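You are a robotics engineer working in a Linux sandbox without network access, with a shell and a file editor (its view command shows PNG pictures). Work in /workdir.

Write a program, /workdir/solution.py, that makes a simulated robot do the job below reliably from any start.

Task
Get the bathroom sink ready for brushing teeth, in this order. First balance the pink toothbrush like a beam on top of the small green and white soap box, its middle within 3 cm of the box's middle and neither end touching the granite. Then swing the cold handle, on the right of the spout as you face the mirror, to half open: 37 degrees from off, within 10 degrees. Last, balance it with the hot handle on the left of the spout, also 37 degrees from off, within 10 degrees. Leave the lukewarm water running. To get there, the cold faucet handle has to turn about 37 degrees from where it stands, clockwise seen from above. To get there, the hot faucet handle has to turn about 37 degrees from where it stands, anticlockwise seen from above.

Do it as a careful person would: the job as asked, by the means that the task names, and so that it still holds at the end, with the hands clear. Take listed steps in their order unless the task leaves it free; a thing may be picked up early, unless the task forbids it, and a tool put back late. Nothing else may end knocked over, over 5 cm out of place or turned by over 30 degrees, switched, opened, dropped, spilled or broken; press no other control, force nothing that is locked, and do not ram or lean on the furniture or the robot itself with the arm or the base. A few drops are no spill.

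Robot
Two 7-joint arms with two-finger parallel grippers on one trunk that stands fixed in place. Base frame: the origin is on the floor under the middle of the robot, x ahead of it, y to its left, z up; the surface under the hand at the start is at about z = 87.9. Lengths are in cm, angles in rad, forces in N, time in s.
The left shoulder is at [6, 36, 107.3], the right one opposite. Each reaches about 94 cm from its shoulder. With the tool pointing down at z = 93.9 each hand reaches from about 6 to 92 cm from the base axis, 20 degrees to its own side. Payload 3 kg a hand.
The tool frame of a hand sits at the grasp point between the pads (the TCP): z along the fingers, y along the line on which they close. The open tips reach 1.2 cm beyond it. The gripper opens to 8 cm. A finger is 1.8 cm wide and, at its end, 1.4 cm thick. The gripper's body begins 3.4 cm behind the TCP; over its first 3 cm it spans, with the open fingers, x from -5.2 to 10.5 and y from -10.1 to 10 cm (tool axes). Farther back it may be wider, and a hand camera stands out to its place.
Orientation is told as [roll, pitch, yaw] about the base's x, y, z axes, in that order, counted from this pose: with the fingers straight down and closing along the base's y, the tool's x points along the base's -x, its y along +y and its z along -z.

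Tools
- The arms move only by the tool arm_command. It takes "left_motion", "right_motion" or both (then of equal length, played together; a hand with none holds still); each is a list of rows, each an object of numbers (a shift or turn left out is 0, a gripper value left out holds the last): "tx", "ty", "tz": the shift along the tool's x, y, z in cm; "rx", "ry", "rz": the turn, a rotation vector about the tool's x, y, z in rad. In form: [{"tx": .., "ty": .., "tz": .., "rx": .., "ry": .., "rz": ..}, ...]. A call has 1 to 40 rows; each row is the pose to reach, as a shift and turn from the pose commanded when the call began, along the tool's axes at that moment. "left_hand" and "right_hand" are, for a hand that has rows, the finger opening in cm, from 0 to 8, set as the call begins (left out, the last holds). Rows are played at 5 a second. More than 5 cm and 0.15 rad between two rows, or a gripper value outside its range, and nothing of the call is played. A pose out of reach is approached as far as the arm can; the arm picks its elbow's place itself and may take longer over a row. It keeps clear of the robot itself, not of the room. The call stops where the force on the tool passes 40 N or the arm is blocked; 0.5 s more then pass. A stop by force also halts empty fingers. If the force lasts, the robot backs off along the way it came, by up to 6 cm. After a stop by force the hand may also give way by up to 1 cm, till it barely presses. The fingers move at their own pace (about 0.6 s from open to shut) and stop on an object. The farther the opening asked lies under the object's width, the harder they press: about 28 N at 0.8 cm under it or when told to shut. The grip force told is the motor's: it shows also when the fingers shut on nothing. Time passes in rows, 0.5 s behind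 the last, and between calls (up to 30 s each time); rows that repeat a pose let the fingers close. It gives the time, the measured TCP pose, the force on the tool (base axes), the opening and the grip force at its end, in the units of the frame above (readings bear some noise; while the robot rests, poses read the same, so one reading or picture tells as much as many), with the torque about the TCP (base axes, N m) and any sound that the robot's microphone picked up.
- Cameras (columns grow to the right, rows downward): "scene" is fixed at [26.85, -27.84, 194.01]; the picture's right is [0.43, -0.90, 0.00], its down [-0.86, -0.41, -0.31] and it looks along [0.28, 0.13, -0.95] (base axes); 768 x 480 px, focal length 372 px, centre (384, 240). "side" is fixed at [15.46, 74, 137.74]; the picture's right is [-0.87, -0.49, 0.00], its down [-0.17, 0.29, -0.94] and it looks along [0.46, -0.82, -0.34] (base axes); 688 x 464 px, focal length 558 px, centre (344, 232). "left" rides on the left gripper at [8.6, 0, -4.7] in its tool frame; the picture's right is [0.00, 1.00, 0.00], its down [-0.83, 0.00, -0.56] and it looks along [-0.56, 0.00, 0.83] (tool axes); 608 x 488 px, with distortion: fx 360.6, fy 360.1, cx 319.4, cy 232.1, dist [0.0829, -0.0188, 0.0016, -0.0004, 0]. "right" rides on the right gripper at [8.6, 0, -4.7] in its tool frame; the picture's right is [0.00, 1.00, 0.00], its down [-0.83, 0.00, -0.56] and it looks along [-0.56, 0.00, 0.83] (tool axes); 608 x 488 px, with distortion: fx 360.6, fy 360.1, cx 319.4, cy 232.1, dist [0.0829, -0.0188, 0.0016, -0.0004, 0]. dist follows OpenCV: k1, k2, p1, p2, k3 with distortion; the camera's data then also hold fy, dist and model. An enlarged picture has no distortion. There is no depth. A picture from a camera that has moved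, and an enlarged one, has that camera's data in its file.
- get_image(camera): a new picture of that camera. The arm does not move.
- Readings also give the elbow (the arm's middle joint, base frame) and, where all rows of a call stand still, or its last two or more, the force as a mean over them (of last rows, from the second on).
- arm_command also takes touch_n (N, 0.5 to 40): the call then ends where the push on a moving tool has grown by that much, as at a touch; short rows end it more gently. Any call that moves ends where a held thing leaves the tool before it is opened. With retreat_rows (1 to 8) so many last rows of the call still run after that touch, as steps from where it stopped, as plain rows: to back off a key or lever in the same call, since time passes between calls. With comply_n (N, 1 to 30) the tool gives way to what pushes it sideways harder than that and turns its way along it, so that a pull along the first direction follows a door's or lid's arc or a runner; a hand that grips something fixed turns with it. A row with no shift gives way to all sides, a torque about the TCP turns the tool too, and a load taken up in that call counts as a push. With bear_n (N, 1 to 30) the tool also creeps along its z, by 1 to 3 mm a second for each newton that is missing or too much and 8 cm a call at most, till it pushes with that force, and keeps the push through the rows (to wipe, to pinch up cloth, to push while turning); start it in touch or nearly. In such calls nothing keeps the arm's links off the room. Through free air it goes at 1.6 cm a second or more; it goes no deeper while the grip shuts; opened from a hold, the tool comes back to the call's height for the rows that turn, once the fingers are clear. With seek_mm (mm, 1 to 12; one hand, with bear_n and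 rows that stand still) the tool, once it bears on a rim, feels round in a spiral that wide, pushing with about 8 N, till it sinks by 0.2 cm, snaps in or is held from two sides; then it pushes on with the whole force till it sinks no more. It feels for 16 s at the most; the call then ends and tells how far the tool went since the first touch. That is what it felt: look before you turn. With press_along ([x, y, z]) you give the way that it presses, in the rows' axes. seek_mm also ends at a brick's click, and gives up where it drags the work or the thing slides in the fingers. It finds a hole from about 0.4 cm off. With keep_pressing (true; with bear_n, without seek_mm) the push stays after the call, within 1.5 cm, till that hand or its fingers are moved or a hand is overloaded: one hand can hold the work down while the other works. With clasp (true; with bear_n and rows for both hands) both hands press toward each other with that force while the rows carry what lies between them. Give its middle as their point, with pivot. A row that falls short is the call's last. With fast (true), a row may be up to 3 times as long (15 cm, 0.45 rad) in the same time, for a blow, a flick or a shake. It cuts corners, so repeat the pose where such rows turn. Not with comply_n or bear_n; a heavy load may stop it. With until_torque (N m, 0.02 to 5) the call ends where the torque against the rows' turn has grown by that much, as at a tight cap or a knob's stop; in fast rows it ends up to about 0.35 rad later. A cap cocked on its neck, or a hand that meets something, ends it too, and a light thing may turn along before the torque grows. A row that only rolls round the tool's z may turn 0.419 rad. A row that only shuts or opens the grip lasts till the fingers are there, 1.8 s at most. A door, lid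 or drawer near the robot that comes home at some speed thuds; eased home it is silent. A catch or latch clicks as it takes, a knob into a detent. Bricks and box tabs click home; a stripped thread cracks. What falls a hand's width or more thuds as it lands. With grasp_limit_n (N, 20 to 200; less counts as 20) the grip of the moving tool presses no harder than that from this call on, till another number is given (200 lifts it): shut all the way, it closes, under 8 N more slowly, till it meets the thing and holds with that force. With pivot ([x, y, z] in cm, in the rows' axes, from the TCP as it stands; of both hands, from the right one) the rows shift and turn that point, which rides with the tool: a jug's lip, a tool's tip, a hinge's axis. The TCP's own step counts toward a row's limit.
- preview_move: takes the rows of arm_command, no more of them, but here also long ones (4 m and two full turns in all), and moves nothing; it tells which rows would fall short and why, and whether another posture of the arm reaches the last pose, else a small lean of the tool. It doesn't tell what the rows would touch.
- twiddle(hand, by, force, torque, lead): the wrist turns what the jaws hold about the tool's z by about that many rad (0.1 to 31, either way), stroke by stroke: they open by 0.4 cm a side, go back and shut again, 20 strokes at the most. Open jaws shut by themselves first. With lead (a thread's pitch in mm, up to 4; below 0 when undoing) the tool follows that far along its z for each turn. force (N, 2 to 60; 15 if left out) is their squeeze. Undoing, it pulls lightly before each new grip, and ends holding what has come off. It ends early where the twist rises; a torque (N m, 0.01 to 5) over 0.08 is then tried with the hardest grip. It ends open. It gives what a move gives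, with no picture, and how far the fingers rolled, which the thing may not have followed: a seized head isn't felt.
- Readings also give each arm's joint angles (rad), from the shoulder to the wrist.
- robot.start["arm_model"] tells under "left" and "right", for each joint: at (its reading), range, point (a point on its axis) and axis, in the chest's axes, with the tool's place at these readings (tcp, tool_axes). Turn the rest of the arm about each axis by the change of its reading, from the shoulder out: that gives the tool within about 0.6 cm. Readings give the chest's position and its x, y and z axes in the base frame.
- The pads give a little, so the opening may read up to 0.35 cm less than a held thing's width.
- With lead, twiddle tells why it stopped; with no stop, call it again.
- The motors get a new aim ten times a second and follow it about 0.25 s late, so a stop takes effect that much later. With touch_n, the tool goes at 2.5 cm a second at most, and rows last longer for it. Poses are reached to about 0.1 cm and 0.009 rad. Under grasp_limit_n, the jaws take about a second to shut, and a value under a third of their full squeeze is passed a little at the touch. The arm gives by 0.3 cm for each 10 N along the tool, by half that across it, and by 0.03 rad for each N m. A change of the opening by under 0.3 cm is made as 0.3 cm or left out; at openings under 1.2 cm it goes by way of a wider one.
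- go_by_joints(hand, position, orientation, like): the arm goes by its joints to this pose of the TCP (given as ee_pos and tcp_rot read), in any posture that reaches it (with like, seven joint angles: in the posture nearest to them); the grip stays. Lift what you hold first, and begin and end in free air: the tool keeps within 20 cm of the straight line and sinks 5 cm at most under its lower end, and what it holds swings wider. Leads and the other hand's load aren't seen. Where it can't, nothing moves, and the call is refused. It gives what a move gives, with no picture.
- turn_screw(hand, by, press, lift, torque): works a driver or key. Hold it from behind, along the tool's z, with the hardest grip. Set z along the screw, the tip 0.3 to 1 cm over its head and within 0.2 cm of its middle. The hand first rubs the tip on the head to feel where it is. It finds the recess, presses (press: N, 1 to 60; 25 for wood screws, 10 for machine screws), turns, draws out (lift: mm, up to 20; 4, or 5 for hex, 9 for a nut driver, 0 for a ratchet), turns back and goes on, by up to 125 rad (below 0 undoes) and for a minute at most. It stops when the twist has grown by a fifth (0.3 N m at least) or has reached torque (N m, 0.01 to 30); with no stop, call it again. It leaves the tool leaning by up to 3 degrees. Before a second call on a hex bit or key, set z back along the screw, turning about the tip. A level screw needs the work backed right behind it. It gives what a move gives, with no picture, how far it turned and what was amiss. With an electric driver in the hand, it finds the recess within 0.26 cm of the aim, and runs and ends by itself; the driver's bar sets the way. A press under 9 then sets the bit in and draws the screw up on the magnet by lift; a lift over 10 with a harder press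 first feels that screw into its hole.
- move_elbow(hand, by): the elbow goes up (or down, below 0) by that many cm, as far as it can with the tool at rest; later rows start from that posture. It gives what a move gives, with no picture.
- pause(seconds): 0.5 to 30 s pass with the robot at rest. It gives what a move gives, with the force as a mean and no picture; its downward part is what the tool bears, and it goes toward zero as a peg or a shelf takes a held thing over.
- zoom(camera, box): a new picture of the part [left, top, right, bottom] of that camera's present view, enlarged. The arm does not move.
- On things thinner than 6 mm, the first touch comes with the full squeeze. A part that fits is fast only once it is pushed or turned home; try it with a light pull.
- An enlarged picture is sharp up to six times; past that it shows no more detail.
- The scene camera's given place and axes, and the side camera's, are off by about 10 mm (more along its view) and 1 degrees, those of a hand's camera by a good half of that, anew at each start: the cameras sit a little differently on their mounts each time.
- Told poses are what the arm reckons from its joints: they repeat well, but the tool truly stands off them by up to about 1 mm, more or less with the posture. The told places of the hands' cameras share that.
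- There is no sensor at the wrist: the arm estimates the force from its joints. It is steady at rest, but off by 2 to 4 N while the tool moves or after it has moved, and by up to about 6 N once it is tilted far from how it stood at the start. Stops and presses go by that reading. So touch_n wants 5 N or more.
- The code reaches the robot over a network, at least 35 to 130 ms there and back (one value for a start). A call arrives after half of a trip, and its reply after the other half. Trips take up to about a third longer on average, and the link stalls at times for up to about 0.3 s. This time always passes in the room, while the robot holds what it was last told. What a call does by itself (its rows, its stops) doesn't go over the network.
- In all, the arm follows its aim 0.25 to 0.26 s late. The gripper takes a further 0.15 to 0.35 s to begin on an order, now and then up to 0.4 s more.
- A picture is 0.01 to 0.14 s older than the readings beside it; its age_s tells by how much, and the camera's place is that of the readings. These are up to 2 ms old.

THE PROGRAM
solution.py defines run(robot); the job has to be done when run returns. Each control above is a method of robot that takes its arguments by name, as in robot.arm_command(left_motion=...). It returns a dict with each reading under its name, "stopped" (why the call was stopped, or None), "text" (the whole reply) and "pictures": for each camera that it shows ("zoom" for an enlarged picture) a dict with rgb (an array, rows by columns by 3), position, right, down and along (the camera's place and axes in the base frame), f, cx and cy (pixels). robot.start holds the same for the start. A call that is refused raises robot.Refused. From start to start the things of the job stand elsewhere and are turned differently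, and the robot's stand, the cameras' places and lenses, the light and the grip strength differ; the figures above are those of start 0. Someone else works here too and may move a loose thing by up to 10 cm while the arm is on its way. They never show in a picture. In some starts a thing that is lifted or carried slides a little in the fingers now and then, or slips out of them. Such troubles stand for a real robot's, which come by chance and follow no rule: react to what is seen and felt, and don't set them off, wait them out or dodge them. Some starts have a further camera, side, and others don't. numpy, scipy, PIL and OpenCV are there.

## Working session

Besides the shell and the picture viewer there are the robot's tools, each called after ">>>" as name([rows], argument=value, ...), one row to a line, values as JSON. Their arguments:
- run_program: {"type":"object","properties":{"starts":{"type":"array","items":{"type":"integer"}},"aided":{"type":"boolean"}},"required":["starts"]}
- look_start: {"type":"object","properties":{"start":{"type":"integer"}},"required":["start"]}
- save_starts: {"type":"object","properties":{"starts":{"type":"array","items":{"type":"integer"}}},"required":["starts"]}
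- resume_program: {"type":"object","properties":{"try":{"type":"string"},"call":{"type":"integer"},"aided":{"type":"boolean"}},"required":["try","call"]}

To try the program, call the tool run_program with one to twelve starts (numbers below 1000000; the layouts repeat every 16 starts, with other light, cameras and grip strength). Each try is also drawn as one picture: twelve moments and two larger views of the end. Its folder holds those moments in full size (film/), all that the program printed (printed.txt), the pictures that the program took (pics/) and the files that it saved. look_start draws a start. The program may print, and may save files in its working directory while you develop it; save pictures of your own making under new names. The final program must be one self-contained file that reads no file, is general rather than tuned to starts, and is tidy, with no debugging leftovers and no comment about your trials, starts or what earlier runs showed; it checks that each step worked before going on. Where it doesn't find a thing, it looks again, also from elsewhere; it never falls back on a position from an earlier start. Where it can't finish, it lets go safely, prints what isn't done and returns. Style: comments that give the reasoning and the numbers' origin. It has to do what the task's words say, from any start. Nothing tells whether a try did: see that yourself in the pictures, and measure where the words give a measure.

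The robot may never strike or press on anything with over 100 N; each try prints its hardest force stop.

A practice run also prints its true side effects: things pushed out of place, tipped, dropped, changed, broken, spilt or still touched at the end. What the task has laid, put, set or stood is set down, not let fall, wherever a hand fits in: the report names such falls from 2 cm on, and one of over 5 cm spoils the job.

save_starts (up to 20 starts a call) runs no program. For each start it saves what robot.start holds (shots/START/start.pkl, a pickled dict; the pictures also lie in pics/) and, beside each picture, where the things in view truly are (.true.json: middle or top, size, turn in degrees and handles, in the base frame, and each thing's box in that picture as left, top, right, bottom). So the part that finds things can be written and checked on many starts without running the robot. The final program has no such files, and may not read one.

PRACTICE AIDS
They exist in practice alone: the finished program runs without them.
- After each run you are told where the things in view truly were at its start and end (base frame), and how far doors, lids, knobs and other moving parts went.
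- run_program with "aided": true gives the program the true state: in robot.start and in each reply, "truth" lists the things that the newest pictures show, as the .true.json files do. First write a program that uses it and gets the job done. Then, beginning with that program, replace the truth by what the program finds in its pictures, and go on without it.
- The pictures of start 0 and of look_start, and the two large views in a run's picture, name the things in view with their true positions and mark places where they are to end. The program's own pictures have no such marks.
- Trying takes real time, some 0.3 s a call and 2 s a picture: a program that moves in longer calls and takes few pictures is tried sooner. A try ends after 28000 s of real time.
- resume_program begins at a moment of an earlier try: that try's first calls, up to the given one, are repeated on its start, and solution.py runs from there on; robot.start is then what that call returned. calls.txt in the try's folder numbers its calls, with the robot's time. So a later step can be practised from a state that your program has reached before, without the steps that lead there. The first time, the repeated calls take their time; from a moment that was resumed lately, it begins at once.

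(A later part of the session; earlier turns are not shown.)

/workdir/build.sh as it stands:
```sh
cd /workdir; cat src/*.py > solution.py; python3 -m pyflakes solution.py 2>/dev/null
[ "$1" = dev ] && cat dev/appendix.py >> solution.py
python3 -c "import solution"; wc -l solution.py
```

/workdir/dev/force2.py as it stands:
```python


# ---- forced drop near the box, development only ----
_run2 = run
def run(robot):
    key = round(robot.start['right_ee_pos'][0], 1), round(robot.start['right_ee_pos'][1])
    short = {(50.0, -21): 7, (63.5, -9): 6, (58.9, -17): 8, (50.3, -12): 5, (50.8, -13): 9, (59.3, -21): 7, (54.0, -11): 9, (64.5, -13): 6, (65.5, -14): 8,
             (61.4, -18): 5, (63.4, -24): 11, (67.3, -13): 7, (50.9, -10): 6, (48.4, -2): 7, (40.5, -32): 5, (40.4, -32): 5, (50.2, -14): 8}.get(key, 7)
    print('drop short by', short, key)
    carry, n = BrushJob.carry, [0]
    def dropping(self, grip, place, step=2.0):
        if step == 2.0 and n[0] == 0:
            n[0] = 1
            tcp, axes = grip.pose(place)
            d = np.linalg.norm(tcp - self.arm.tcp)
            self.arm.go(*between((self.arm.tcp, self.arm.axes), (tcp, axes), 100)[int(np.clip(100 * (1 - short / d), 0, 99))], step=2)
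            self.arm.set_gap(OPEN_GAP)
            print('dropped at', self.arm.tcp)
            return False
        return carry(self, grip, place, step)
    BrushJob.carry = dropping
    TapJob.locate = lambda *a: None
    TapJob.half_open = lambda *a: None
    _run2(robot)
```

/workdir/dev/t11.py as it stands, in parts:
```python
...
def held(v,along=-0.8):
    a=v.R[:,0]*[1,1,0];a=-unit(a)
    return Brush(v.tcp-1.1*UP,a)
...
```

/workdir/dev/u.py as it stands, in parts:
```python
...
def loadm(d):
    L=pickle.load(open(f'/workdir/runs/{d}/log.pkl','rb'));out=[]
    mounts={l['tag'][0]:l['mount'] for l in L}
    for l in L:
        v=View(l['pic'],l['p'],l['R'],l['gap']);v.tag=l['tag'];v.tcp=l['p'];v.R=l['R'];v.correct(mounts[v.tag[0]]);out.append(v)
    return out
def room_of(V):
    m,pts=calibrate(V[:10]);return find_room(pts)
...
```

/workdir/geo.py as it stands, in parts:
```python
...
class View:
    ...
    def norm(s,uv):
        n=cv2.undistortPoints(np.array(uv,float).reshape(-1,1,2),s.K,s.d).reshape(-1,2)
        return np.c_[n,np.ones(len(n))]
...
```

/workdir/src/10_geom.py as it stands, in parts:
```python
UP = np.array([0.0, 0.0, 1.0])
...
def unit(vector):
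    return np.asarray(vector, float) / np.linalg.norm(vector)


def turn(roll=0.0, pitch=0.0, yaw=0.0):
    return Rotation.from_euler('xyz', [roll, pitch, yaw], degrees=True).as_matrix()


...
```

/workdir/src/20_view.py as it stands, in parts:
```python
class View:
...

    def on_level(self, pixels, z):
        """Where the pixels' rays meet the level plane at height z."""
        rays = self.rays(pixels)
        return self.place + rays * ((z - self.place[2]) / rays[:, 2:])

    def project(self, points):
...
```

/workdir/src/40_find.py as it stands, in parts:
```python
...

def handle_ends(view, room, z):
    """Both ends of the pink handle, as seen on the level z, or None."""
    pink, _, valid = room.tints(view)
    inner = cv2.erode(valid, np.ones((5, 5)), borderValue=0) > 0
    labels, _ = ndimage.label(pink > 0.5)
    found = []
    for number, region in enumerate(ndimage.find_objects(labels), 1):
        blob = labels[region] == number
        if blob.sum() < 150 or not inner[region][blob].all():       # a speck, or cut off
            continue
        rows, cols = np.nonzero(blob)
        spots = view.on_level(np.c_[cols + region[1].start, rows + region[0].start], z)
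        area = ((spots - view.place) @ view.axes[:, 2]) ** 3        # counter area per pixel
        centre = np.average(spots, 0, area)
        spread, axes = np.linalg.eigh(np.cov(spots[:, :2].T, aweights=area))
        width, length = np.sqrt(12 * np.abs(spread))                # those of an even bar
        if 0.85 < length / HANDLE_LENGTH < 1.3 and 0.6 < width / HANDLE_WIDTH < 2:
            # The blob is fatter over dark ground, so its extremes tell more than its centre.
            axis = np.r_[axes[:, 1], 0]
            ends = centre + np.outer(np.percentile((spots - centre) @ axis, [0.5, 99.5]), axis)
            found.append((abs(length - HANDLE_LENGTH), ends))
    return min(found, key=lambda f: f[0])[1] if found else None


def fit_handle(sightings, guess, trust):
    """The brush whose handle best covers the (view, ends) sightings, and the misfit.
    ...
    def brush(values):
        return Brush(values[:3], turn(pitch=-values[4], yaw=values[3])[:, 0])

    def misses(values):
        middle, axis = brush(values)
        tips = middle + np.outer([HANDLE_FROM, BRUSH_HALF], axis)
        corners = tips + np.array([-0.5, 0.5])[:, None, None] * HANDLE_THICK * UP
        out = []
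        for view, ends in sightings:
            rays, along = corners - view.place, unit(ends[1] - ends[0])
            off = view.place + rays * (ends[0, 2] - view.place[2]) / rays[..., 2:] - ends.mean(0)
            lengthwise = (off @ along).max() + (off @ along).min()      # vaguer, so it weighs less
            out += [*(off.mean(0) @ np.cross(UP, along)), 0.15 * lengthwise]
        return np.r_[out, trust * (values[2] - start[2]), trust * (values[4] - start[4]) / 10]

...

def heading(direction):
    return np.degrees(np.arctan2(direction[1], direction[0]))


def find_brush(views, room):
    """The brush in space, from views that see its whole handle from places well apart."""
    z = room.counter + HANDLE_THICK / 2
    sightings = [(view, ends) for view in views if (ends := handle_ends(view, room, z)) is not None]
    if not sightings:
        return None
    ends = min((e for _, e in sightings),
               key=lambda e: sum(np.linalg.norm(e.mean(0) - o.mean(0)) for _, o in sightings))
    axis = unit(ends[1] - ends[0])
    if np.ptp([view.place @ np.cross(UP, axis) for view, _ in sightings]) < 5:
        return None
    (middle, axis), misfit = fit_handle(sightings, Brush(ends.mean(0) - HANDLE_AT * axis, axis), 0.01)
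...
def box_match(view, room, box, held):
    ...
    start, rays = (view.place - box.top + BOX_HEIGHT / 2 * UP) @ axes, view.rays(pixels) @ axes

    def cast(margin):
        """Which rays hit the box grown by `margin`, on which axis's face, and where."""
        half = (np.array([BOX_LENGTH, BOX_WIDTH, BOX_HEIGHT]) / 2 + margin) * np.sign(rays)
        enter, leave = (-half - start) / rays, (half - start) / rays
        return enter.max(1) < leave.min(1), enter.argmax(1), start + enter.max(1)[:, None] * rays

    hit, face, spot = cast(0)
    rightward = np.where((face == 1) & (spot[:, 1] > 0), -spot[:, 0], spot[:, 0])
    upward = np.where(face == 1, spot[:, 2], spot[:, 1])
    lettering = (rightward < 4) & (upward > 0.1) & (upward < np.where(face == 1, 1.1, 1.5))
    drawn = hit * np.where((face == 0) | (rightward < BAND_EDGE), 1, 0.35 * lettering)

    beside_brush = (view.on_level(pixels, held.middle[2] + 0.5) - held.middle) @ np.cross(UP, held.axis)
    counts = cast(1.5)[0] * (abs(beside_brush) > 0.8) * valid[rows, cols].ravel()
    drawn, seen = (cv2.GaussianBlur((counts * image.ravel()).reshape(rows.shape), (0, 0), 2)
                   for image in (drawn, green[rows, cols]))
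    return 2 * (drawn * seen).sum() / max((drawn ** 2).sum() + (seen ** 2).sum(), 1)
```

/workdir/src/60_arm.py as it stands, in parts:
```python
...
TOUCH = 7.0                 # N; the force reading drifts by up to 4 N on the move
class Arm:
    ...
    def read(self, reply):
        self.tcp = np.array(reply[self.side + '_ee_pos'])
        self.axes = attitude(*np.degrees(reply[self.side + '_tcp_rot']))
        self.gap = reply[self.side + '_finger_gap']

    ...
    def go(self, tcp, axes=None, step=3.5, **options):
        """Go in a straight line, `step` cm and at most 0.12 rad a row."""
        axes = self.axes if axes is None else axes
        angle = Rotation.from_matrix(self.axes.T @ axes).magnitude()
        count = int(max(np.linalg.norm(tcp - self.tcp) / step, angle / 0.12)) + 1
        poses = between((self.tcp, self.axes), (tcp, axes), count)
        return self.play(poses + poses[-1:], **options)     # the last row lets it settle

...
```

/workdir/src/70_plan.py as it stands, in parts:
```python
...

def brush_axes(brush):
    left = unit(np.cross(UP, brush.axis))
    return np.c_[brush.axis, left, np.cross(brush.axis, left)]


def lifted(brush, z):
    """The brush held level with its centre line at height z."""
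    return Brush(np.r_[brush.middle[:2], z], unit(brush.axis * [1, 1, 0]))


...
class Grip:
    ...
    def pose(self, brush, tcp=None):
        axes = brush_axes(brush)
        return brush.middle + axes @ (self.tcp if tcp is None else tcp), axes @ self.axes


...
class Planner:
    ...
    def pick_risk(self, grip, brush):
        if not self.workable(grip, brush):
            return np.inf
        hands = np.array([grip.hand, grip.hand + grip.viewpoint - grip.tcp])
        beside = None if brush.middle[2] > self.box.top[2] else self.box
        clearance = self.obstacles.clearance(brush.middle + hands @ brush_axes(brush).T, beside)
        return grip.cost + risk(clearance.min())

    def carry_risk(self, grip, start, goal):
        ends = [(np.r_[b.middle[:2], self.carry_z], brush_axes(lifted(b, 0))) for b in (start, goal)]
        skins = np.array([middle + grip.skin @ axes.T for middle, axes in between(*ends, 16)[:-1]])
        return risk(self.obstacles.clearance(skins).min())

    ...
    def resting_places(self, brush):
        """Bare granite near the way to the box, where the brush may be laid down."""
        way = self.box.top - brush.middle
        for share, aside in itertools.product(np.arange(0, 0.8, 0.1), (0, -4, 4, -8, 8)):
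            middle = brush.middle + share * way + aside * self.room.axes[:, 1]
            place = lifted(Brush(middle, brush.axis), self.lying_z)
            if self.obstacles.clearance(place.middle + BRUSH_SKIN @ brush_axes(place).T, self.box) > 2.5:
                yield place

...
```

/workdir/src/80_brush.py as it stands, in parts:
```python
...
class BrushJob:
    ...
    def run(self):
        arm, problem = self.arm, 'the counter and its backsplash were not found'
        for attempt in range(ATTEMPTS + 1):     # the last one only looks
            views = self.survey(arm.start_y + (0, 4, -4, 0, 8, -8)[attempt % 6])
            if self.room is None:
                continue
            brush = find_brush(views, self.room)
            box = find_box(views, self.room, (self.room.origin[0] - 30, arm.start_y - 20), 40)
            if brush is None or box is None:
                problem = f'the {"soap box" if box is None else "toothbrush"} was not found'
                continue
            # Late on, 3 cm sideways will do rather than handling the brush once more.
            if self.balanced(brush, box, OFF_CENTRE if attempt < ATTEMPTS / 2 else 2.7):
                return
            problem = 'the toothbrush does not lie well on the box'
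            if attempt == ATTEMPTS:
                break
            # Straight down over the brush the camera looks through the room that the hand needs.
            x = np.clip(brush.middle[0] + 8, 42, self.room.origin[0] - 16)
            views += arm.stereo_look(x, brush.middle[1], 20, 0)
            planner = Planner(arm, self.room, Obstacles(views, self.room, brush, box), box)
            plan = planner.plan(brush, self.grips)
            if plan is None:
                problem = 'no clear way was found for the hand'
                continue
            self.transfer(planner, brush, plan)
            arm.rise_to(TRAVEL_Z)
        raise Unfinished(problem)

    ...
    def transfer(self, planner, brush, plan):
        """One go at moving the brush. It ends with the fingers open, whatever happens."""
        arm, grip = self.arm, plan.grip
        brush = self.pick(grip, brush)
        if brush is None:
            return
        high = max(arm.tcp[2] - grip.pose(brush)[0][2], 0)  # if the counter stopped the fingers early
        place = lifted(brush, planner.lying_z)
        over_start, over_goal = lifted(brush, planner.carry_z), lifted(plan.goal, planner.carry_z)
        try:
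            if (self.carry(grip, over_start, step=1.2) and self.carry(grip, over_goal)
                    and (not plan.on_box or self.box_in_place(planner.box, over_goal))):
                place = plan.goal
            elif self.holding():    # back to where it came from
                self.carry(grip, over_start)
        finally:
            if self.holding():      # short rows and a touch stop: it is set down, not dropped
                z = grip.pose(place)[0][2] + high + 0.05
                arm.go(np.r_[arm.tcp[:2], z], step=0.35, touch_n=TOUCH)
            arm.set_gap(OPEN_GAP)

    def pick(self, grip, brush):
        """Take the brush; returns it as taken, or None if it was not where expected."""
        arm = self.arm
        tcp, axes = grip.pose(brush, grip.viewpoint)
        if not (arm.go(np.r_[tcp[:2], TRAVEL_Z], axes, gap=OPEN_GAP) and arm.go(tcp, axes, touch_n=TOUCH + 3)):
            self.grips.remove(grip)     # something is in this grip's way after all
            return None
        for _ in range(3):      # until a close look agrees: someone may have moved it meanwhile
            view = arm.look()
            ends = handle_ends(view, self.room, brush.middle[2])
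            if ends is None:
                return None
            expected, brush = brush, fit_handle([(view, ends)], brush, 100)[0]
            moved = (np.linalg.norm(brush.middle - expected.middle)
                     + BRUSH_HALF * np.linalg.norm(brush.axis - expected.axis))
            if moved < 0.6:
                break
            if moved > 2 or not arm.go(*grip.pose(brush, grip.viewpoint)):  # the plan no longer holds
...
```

View /workdir/v/lean.png

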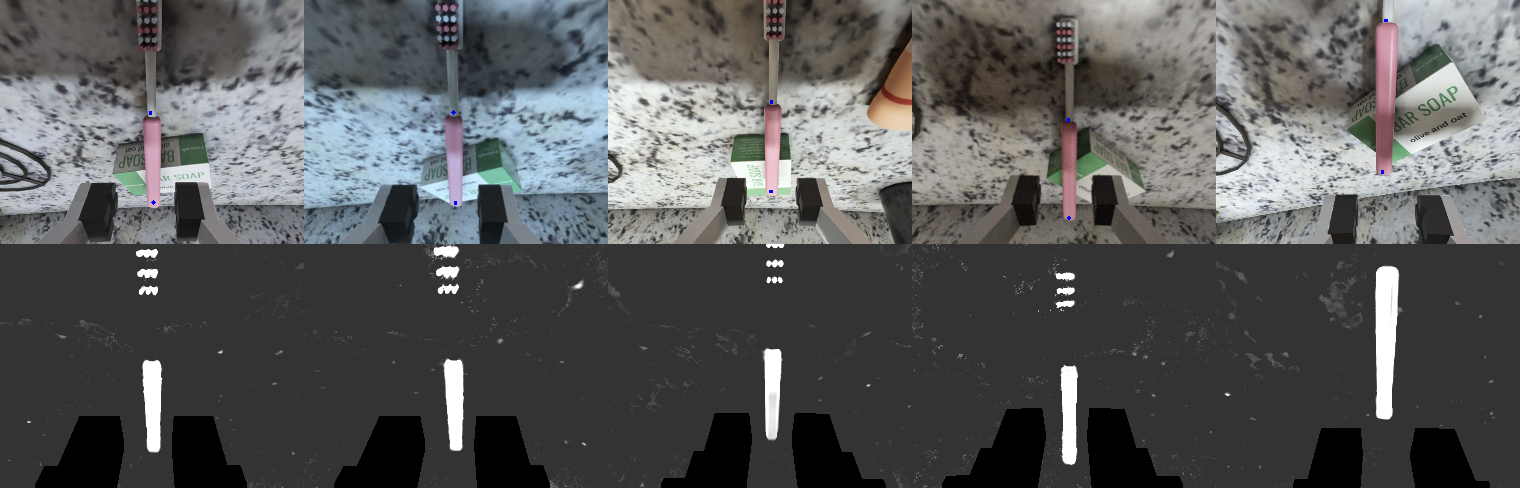

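```bash
cd /workdir; python3 - <<'E'
def sub(p,*pairs):
    s=open(p).read()
    for a,b in pairs:
        assert s.count(a)==1,(p,a,s.count(a))
        s=s.replace(a,b)
    open(p,'w').write(s)
sub('src/20_view.py',('''    def on_level(self, pixels, z):
        """Where the pixels' rays meet the level plane at height z."""
        rays = self.rays(pixels)
        return self.place + rays * ((z - self.place[2]) / rays[:, 2:])
''','''    def on_plane(self, rays, point, normal=UP):
        """Where these rays from the camera meet the plane through `point`."""
        return self.place + rays * ((point - self.place) @ normal / (rays @ normal))[..., None]
'''))
sub('src/40_find.py',('''def handle_ends(view, room, z):
    """Both ends of the pink handle, as seen on the level z, or None."""
''','''def heading(direction):
    return np.degrees(np.arctan2(direction[1], direction[0]))


def axes_along(direction):
    """Axes with x along this direction and a level y."""
    left = unit(np.cross(UP, direction))
    return np.c_[direction, left, np.cross(direction, left)]


def handle_ends(view, room, point, normal=UP):
    """Both ends of the pink handle, as seen on the plane through `point`, or None."""
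'''),
('''        spots = view.on_level(np.c_[cols + region[1].start, rows + region[0].start], z)
        area = ((spots - view.place) @ view.axes[:, 2]) ** 3        # counter area per pixel
''','''        spots = view.on_plane(view.rays(np.c_[cols + region[1].start, rows + region[0].start]), point, normal)
        area = abs((spots - view.place) @ view.axes[:, 2]) ** 3     # the plane's area per pixel
'''),
('''np.cov(spots[:, :2].T, aweights=area))
        width, length = np.sqrt(12 * np.abs(spread))                # those of an even bar
''','''np.cov(spots.T, aweights=area))
        _, width, length = np.sqrt(12 * np.abs(spread))             # those of an even bar
'''),
("axis = np.r_[axes[:, 1], 0]","axis = axes[:, 2]"),
('''            rays, along = corners - view.place, unit(ends[1] - ends[0])
            off = view.place + rays * (ends[0, 2] - view.place[2]) / rays[..., 2:] - ends.mean(0)
''','''            along, across, normal = axes_along(unit(ends[1] - ends[0])).T
            off = view.on_plane(corners - view.place, ends[0], normal) - ends.mean(0)
'''),
("out += [*(off.mean(0) @ np.cross(UP, along)), 0.15 * lengthwise]","out += [*(off.mean(0) @ across), 0.15 * lengthwise]"),
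('''def heading(direction):
    return np.degrees(np.arctan2(direction[1], direction[0]))


def find_brush''','def find_brush'),
("(ends := handle_ends(view, room, z))","(ends := handle_ends(view, room, z * UP))"),
('''    hit, face, spot = cast(0)
''','''    hit, face, spot = cast(0)
'''),
("(view.on_level(pixels, held.middle[2] + 0.5) - held.middle)","(view.on_plane(view.rays(pixels), held.middle + 0.5 * UP) - held.middle)"))
sub('src/70_plan.py',('''def brush_axes(brush):
    left = unit(np.cross(UP, brush.axis))
    return np.c_[brush.axis, left, np.cross(brush.axis, left)]


''',''),
("axes = brush_axes(brush)\n","axes = axes_along(brush.axis)\n"),
("hands @ brush_axes(brush).T","hands @ axes_along(brush.axis).T"),
("brush_axes(lifted(b, 0))","turn(yaw=heading(b.axis))"),
("brush_axes(place).T","axes_along(place.axis).T"))
sub('src/80_brush.py',
("ends = handle_ends(view, self.room, brush.middle[2])","ends = handle_ends(view, self.room, brush.middle, axes_along(brush.axis)[:, 2])"),
("        place = lifted(brush, planner.lying_z)\n","        place = brush\n"),
('''                z = grip.pose(place)[0][2] + high + 0.05
                arm.go(np.r_[arm.tcp[:2], z], step=0.35, touch_n=TOUCH)
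''','''                tcp, axes = grip.pose(place)
                arm.go(np.r_[arm.tcp[:2], tcp[2] + high + 0.05], axes, step=0.35, touch_n=TOUCH)
'''),
('''            x = np.clip(brush.middle[0] + 8, 42, self.room.origin[0] - 16)
''','''            # The hand stays 16 cm off the wall, and within the 62 cm that it reaches up here.
            x = np.clip(brush.middle[0] + 8, 42, min(self.room.origin[0] - 16, 62))
'''))
E
grep -n "on_level\|brush_axes" src/*.py; sh build.sh dev
cat > dev/t19.py <<'E'
exec(open('/workdir/dev/u.py').read())
np.set_printoptions(precision=2,suppress=True)
for d,i in (('016_start1',26),('016_start2',26),('016_start4',26),('016_start4',78),('016_start7',26),('016_start9',39),('016_start0',26),('016_start0',12)):
    V=loadm(d);room=room_of(V)
    b=find_brush(V[i-12:i-2],room);v=V[i]
    e=handle_ends(v,room,b.middle,axes_along(b.axis)[:,2])
    print(d,b, e is not None and (np.linalg.norm(e[1]-e[0]).round(2),fit_handle([(v,e)],b,100)))
E
python3 dev/t19.py
```

```text
1125 solution.py
016_start1 Brush(middle=array([ 51.63, -35.11,  90.35]), axis=array([ 0.96, -0.1 ,  0.24])) (np.float64(11.49), (Brush(middle=array([ 52.12, -35.12,  90.35]), axis=array([ 0.96, -0.11,  0.24])), np.float64(2.710570509799656e-13)))
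016_start2 Brush(middle=array([ 58.3 , -37.33,  90.22]), axis=array([ 0.96, -0.15,  0.23])) (np.float64(11.16), (Brush(middle=array([ 58.5 , -37.37,  90.22]), axis=array([ 0.96, -0.14,  0.23])), np.float64(8.929042233902516e-12)))
016_start4 Brush(middle=array([ 53.07, -35.47,  90.28]), axis=array([0.97, 0.05, 0.24])) (np.float64(11.23), (Brush(middle=array([ 53.29, -35.36,  90.28]), axis=array([0.97, 0.05, 0.24])), np.float64(1.898472389980107e-11)))
016_start4 Brush(middle=array([ 53.29, -35.48,  90.05]), axis=array([0.99, 0.05, 0.17])) (np.float64(12.54), (Brush(middle=array([ 54.17, -35.29,  90.05]), axis=array([0.98, 0.05, 0.17])), np.float64(6.649520218473256e-14)))
016_start7 Brush(middle=array([ 56.01, -40.58,  90.85]), axis=array([0.96, 0.03, 0.27])) (np.float64(11.01), (Brush(middle=array([ 56.02, -40.55,  90.85]), axis=array([0.96, 0.02, 0.27])), np.float64(5.891740232812939e-13)))
016_start9 Brush(middle=array([ 61.31, -38.41,  90.41]), axis=array([ 0.92, -0.28,  0.28])) (np.float64(11.02), (Brush(middle=array([ 61.25, -38.32,  90.41]), axis=array([ 0.92, -0.28,  0.28])), np.float64(4.206195540586303e-12)))
016_start0 Brush(middle=array([ 67.88, -42.62,  88.38]), axis=array([ 0.81, -0.59,  0.  ])) (np.float64(11.43), (Brush(middle=array([ 67.8 , -42.45,  88.38]), axis=array([ 0.8, -0.6,  0. ])), np.float64(1.6049828133191113e-12)))
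016_start0 Brush(middle=array([ 45.01, -45.92,  88.38]), axis=array([ 1., -0., -0.])) (np.float64(11.43), (Brush(middle=array([ 45.03, -45.84,  88.38]), axis=array([ 1., -0., -0.])), np.float64(3.361369775721362e-14)))
```

```bash
cd /workdir; sh build.sh dev; cat dev/force2.py >> solution.py; python3 -c "import solution"
```

```text
1125 solution.py
```

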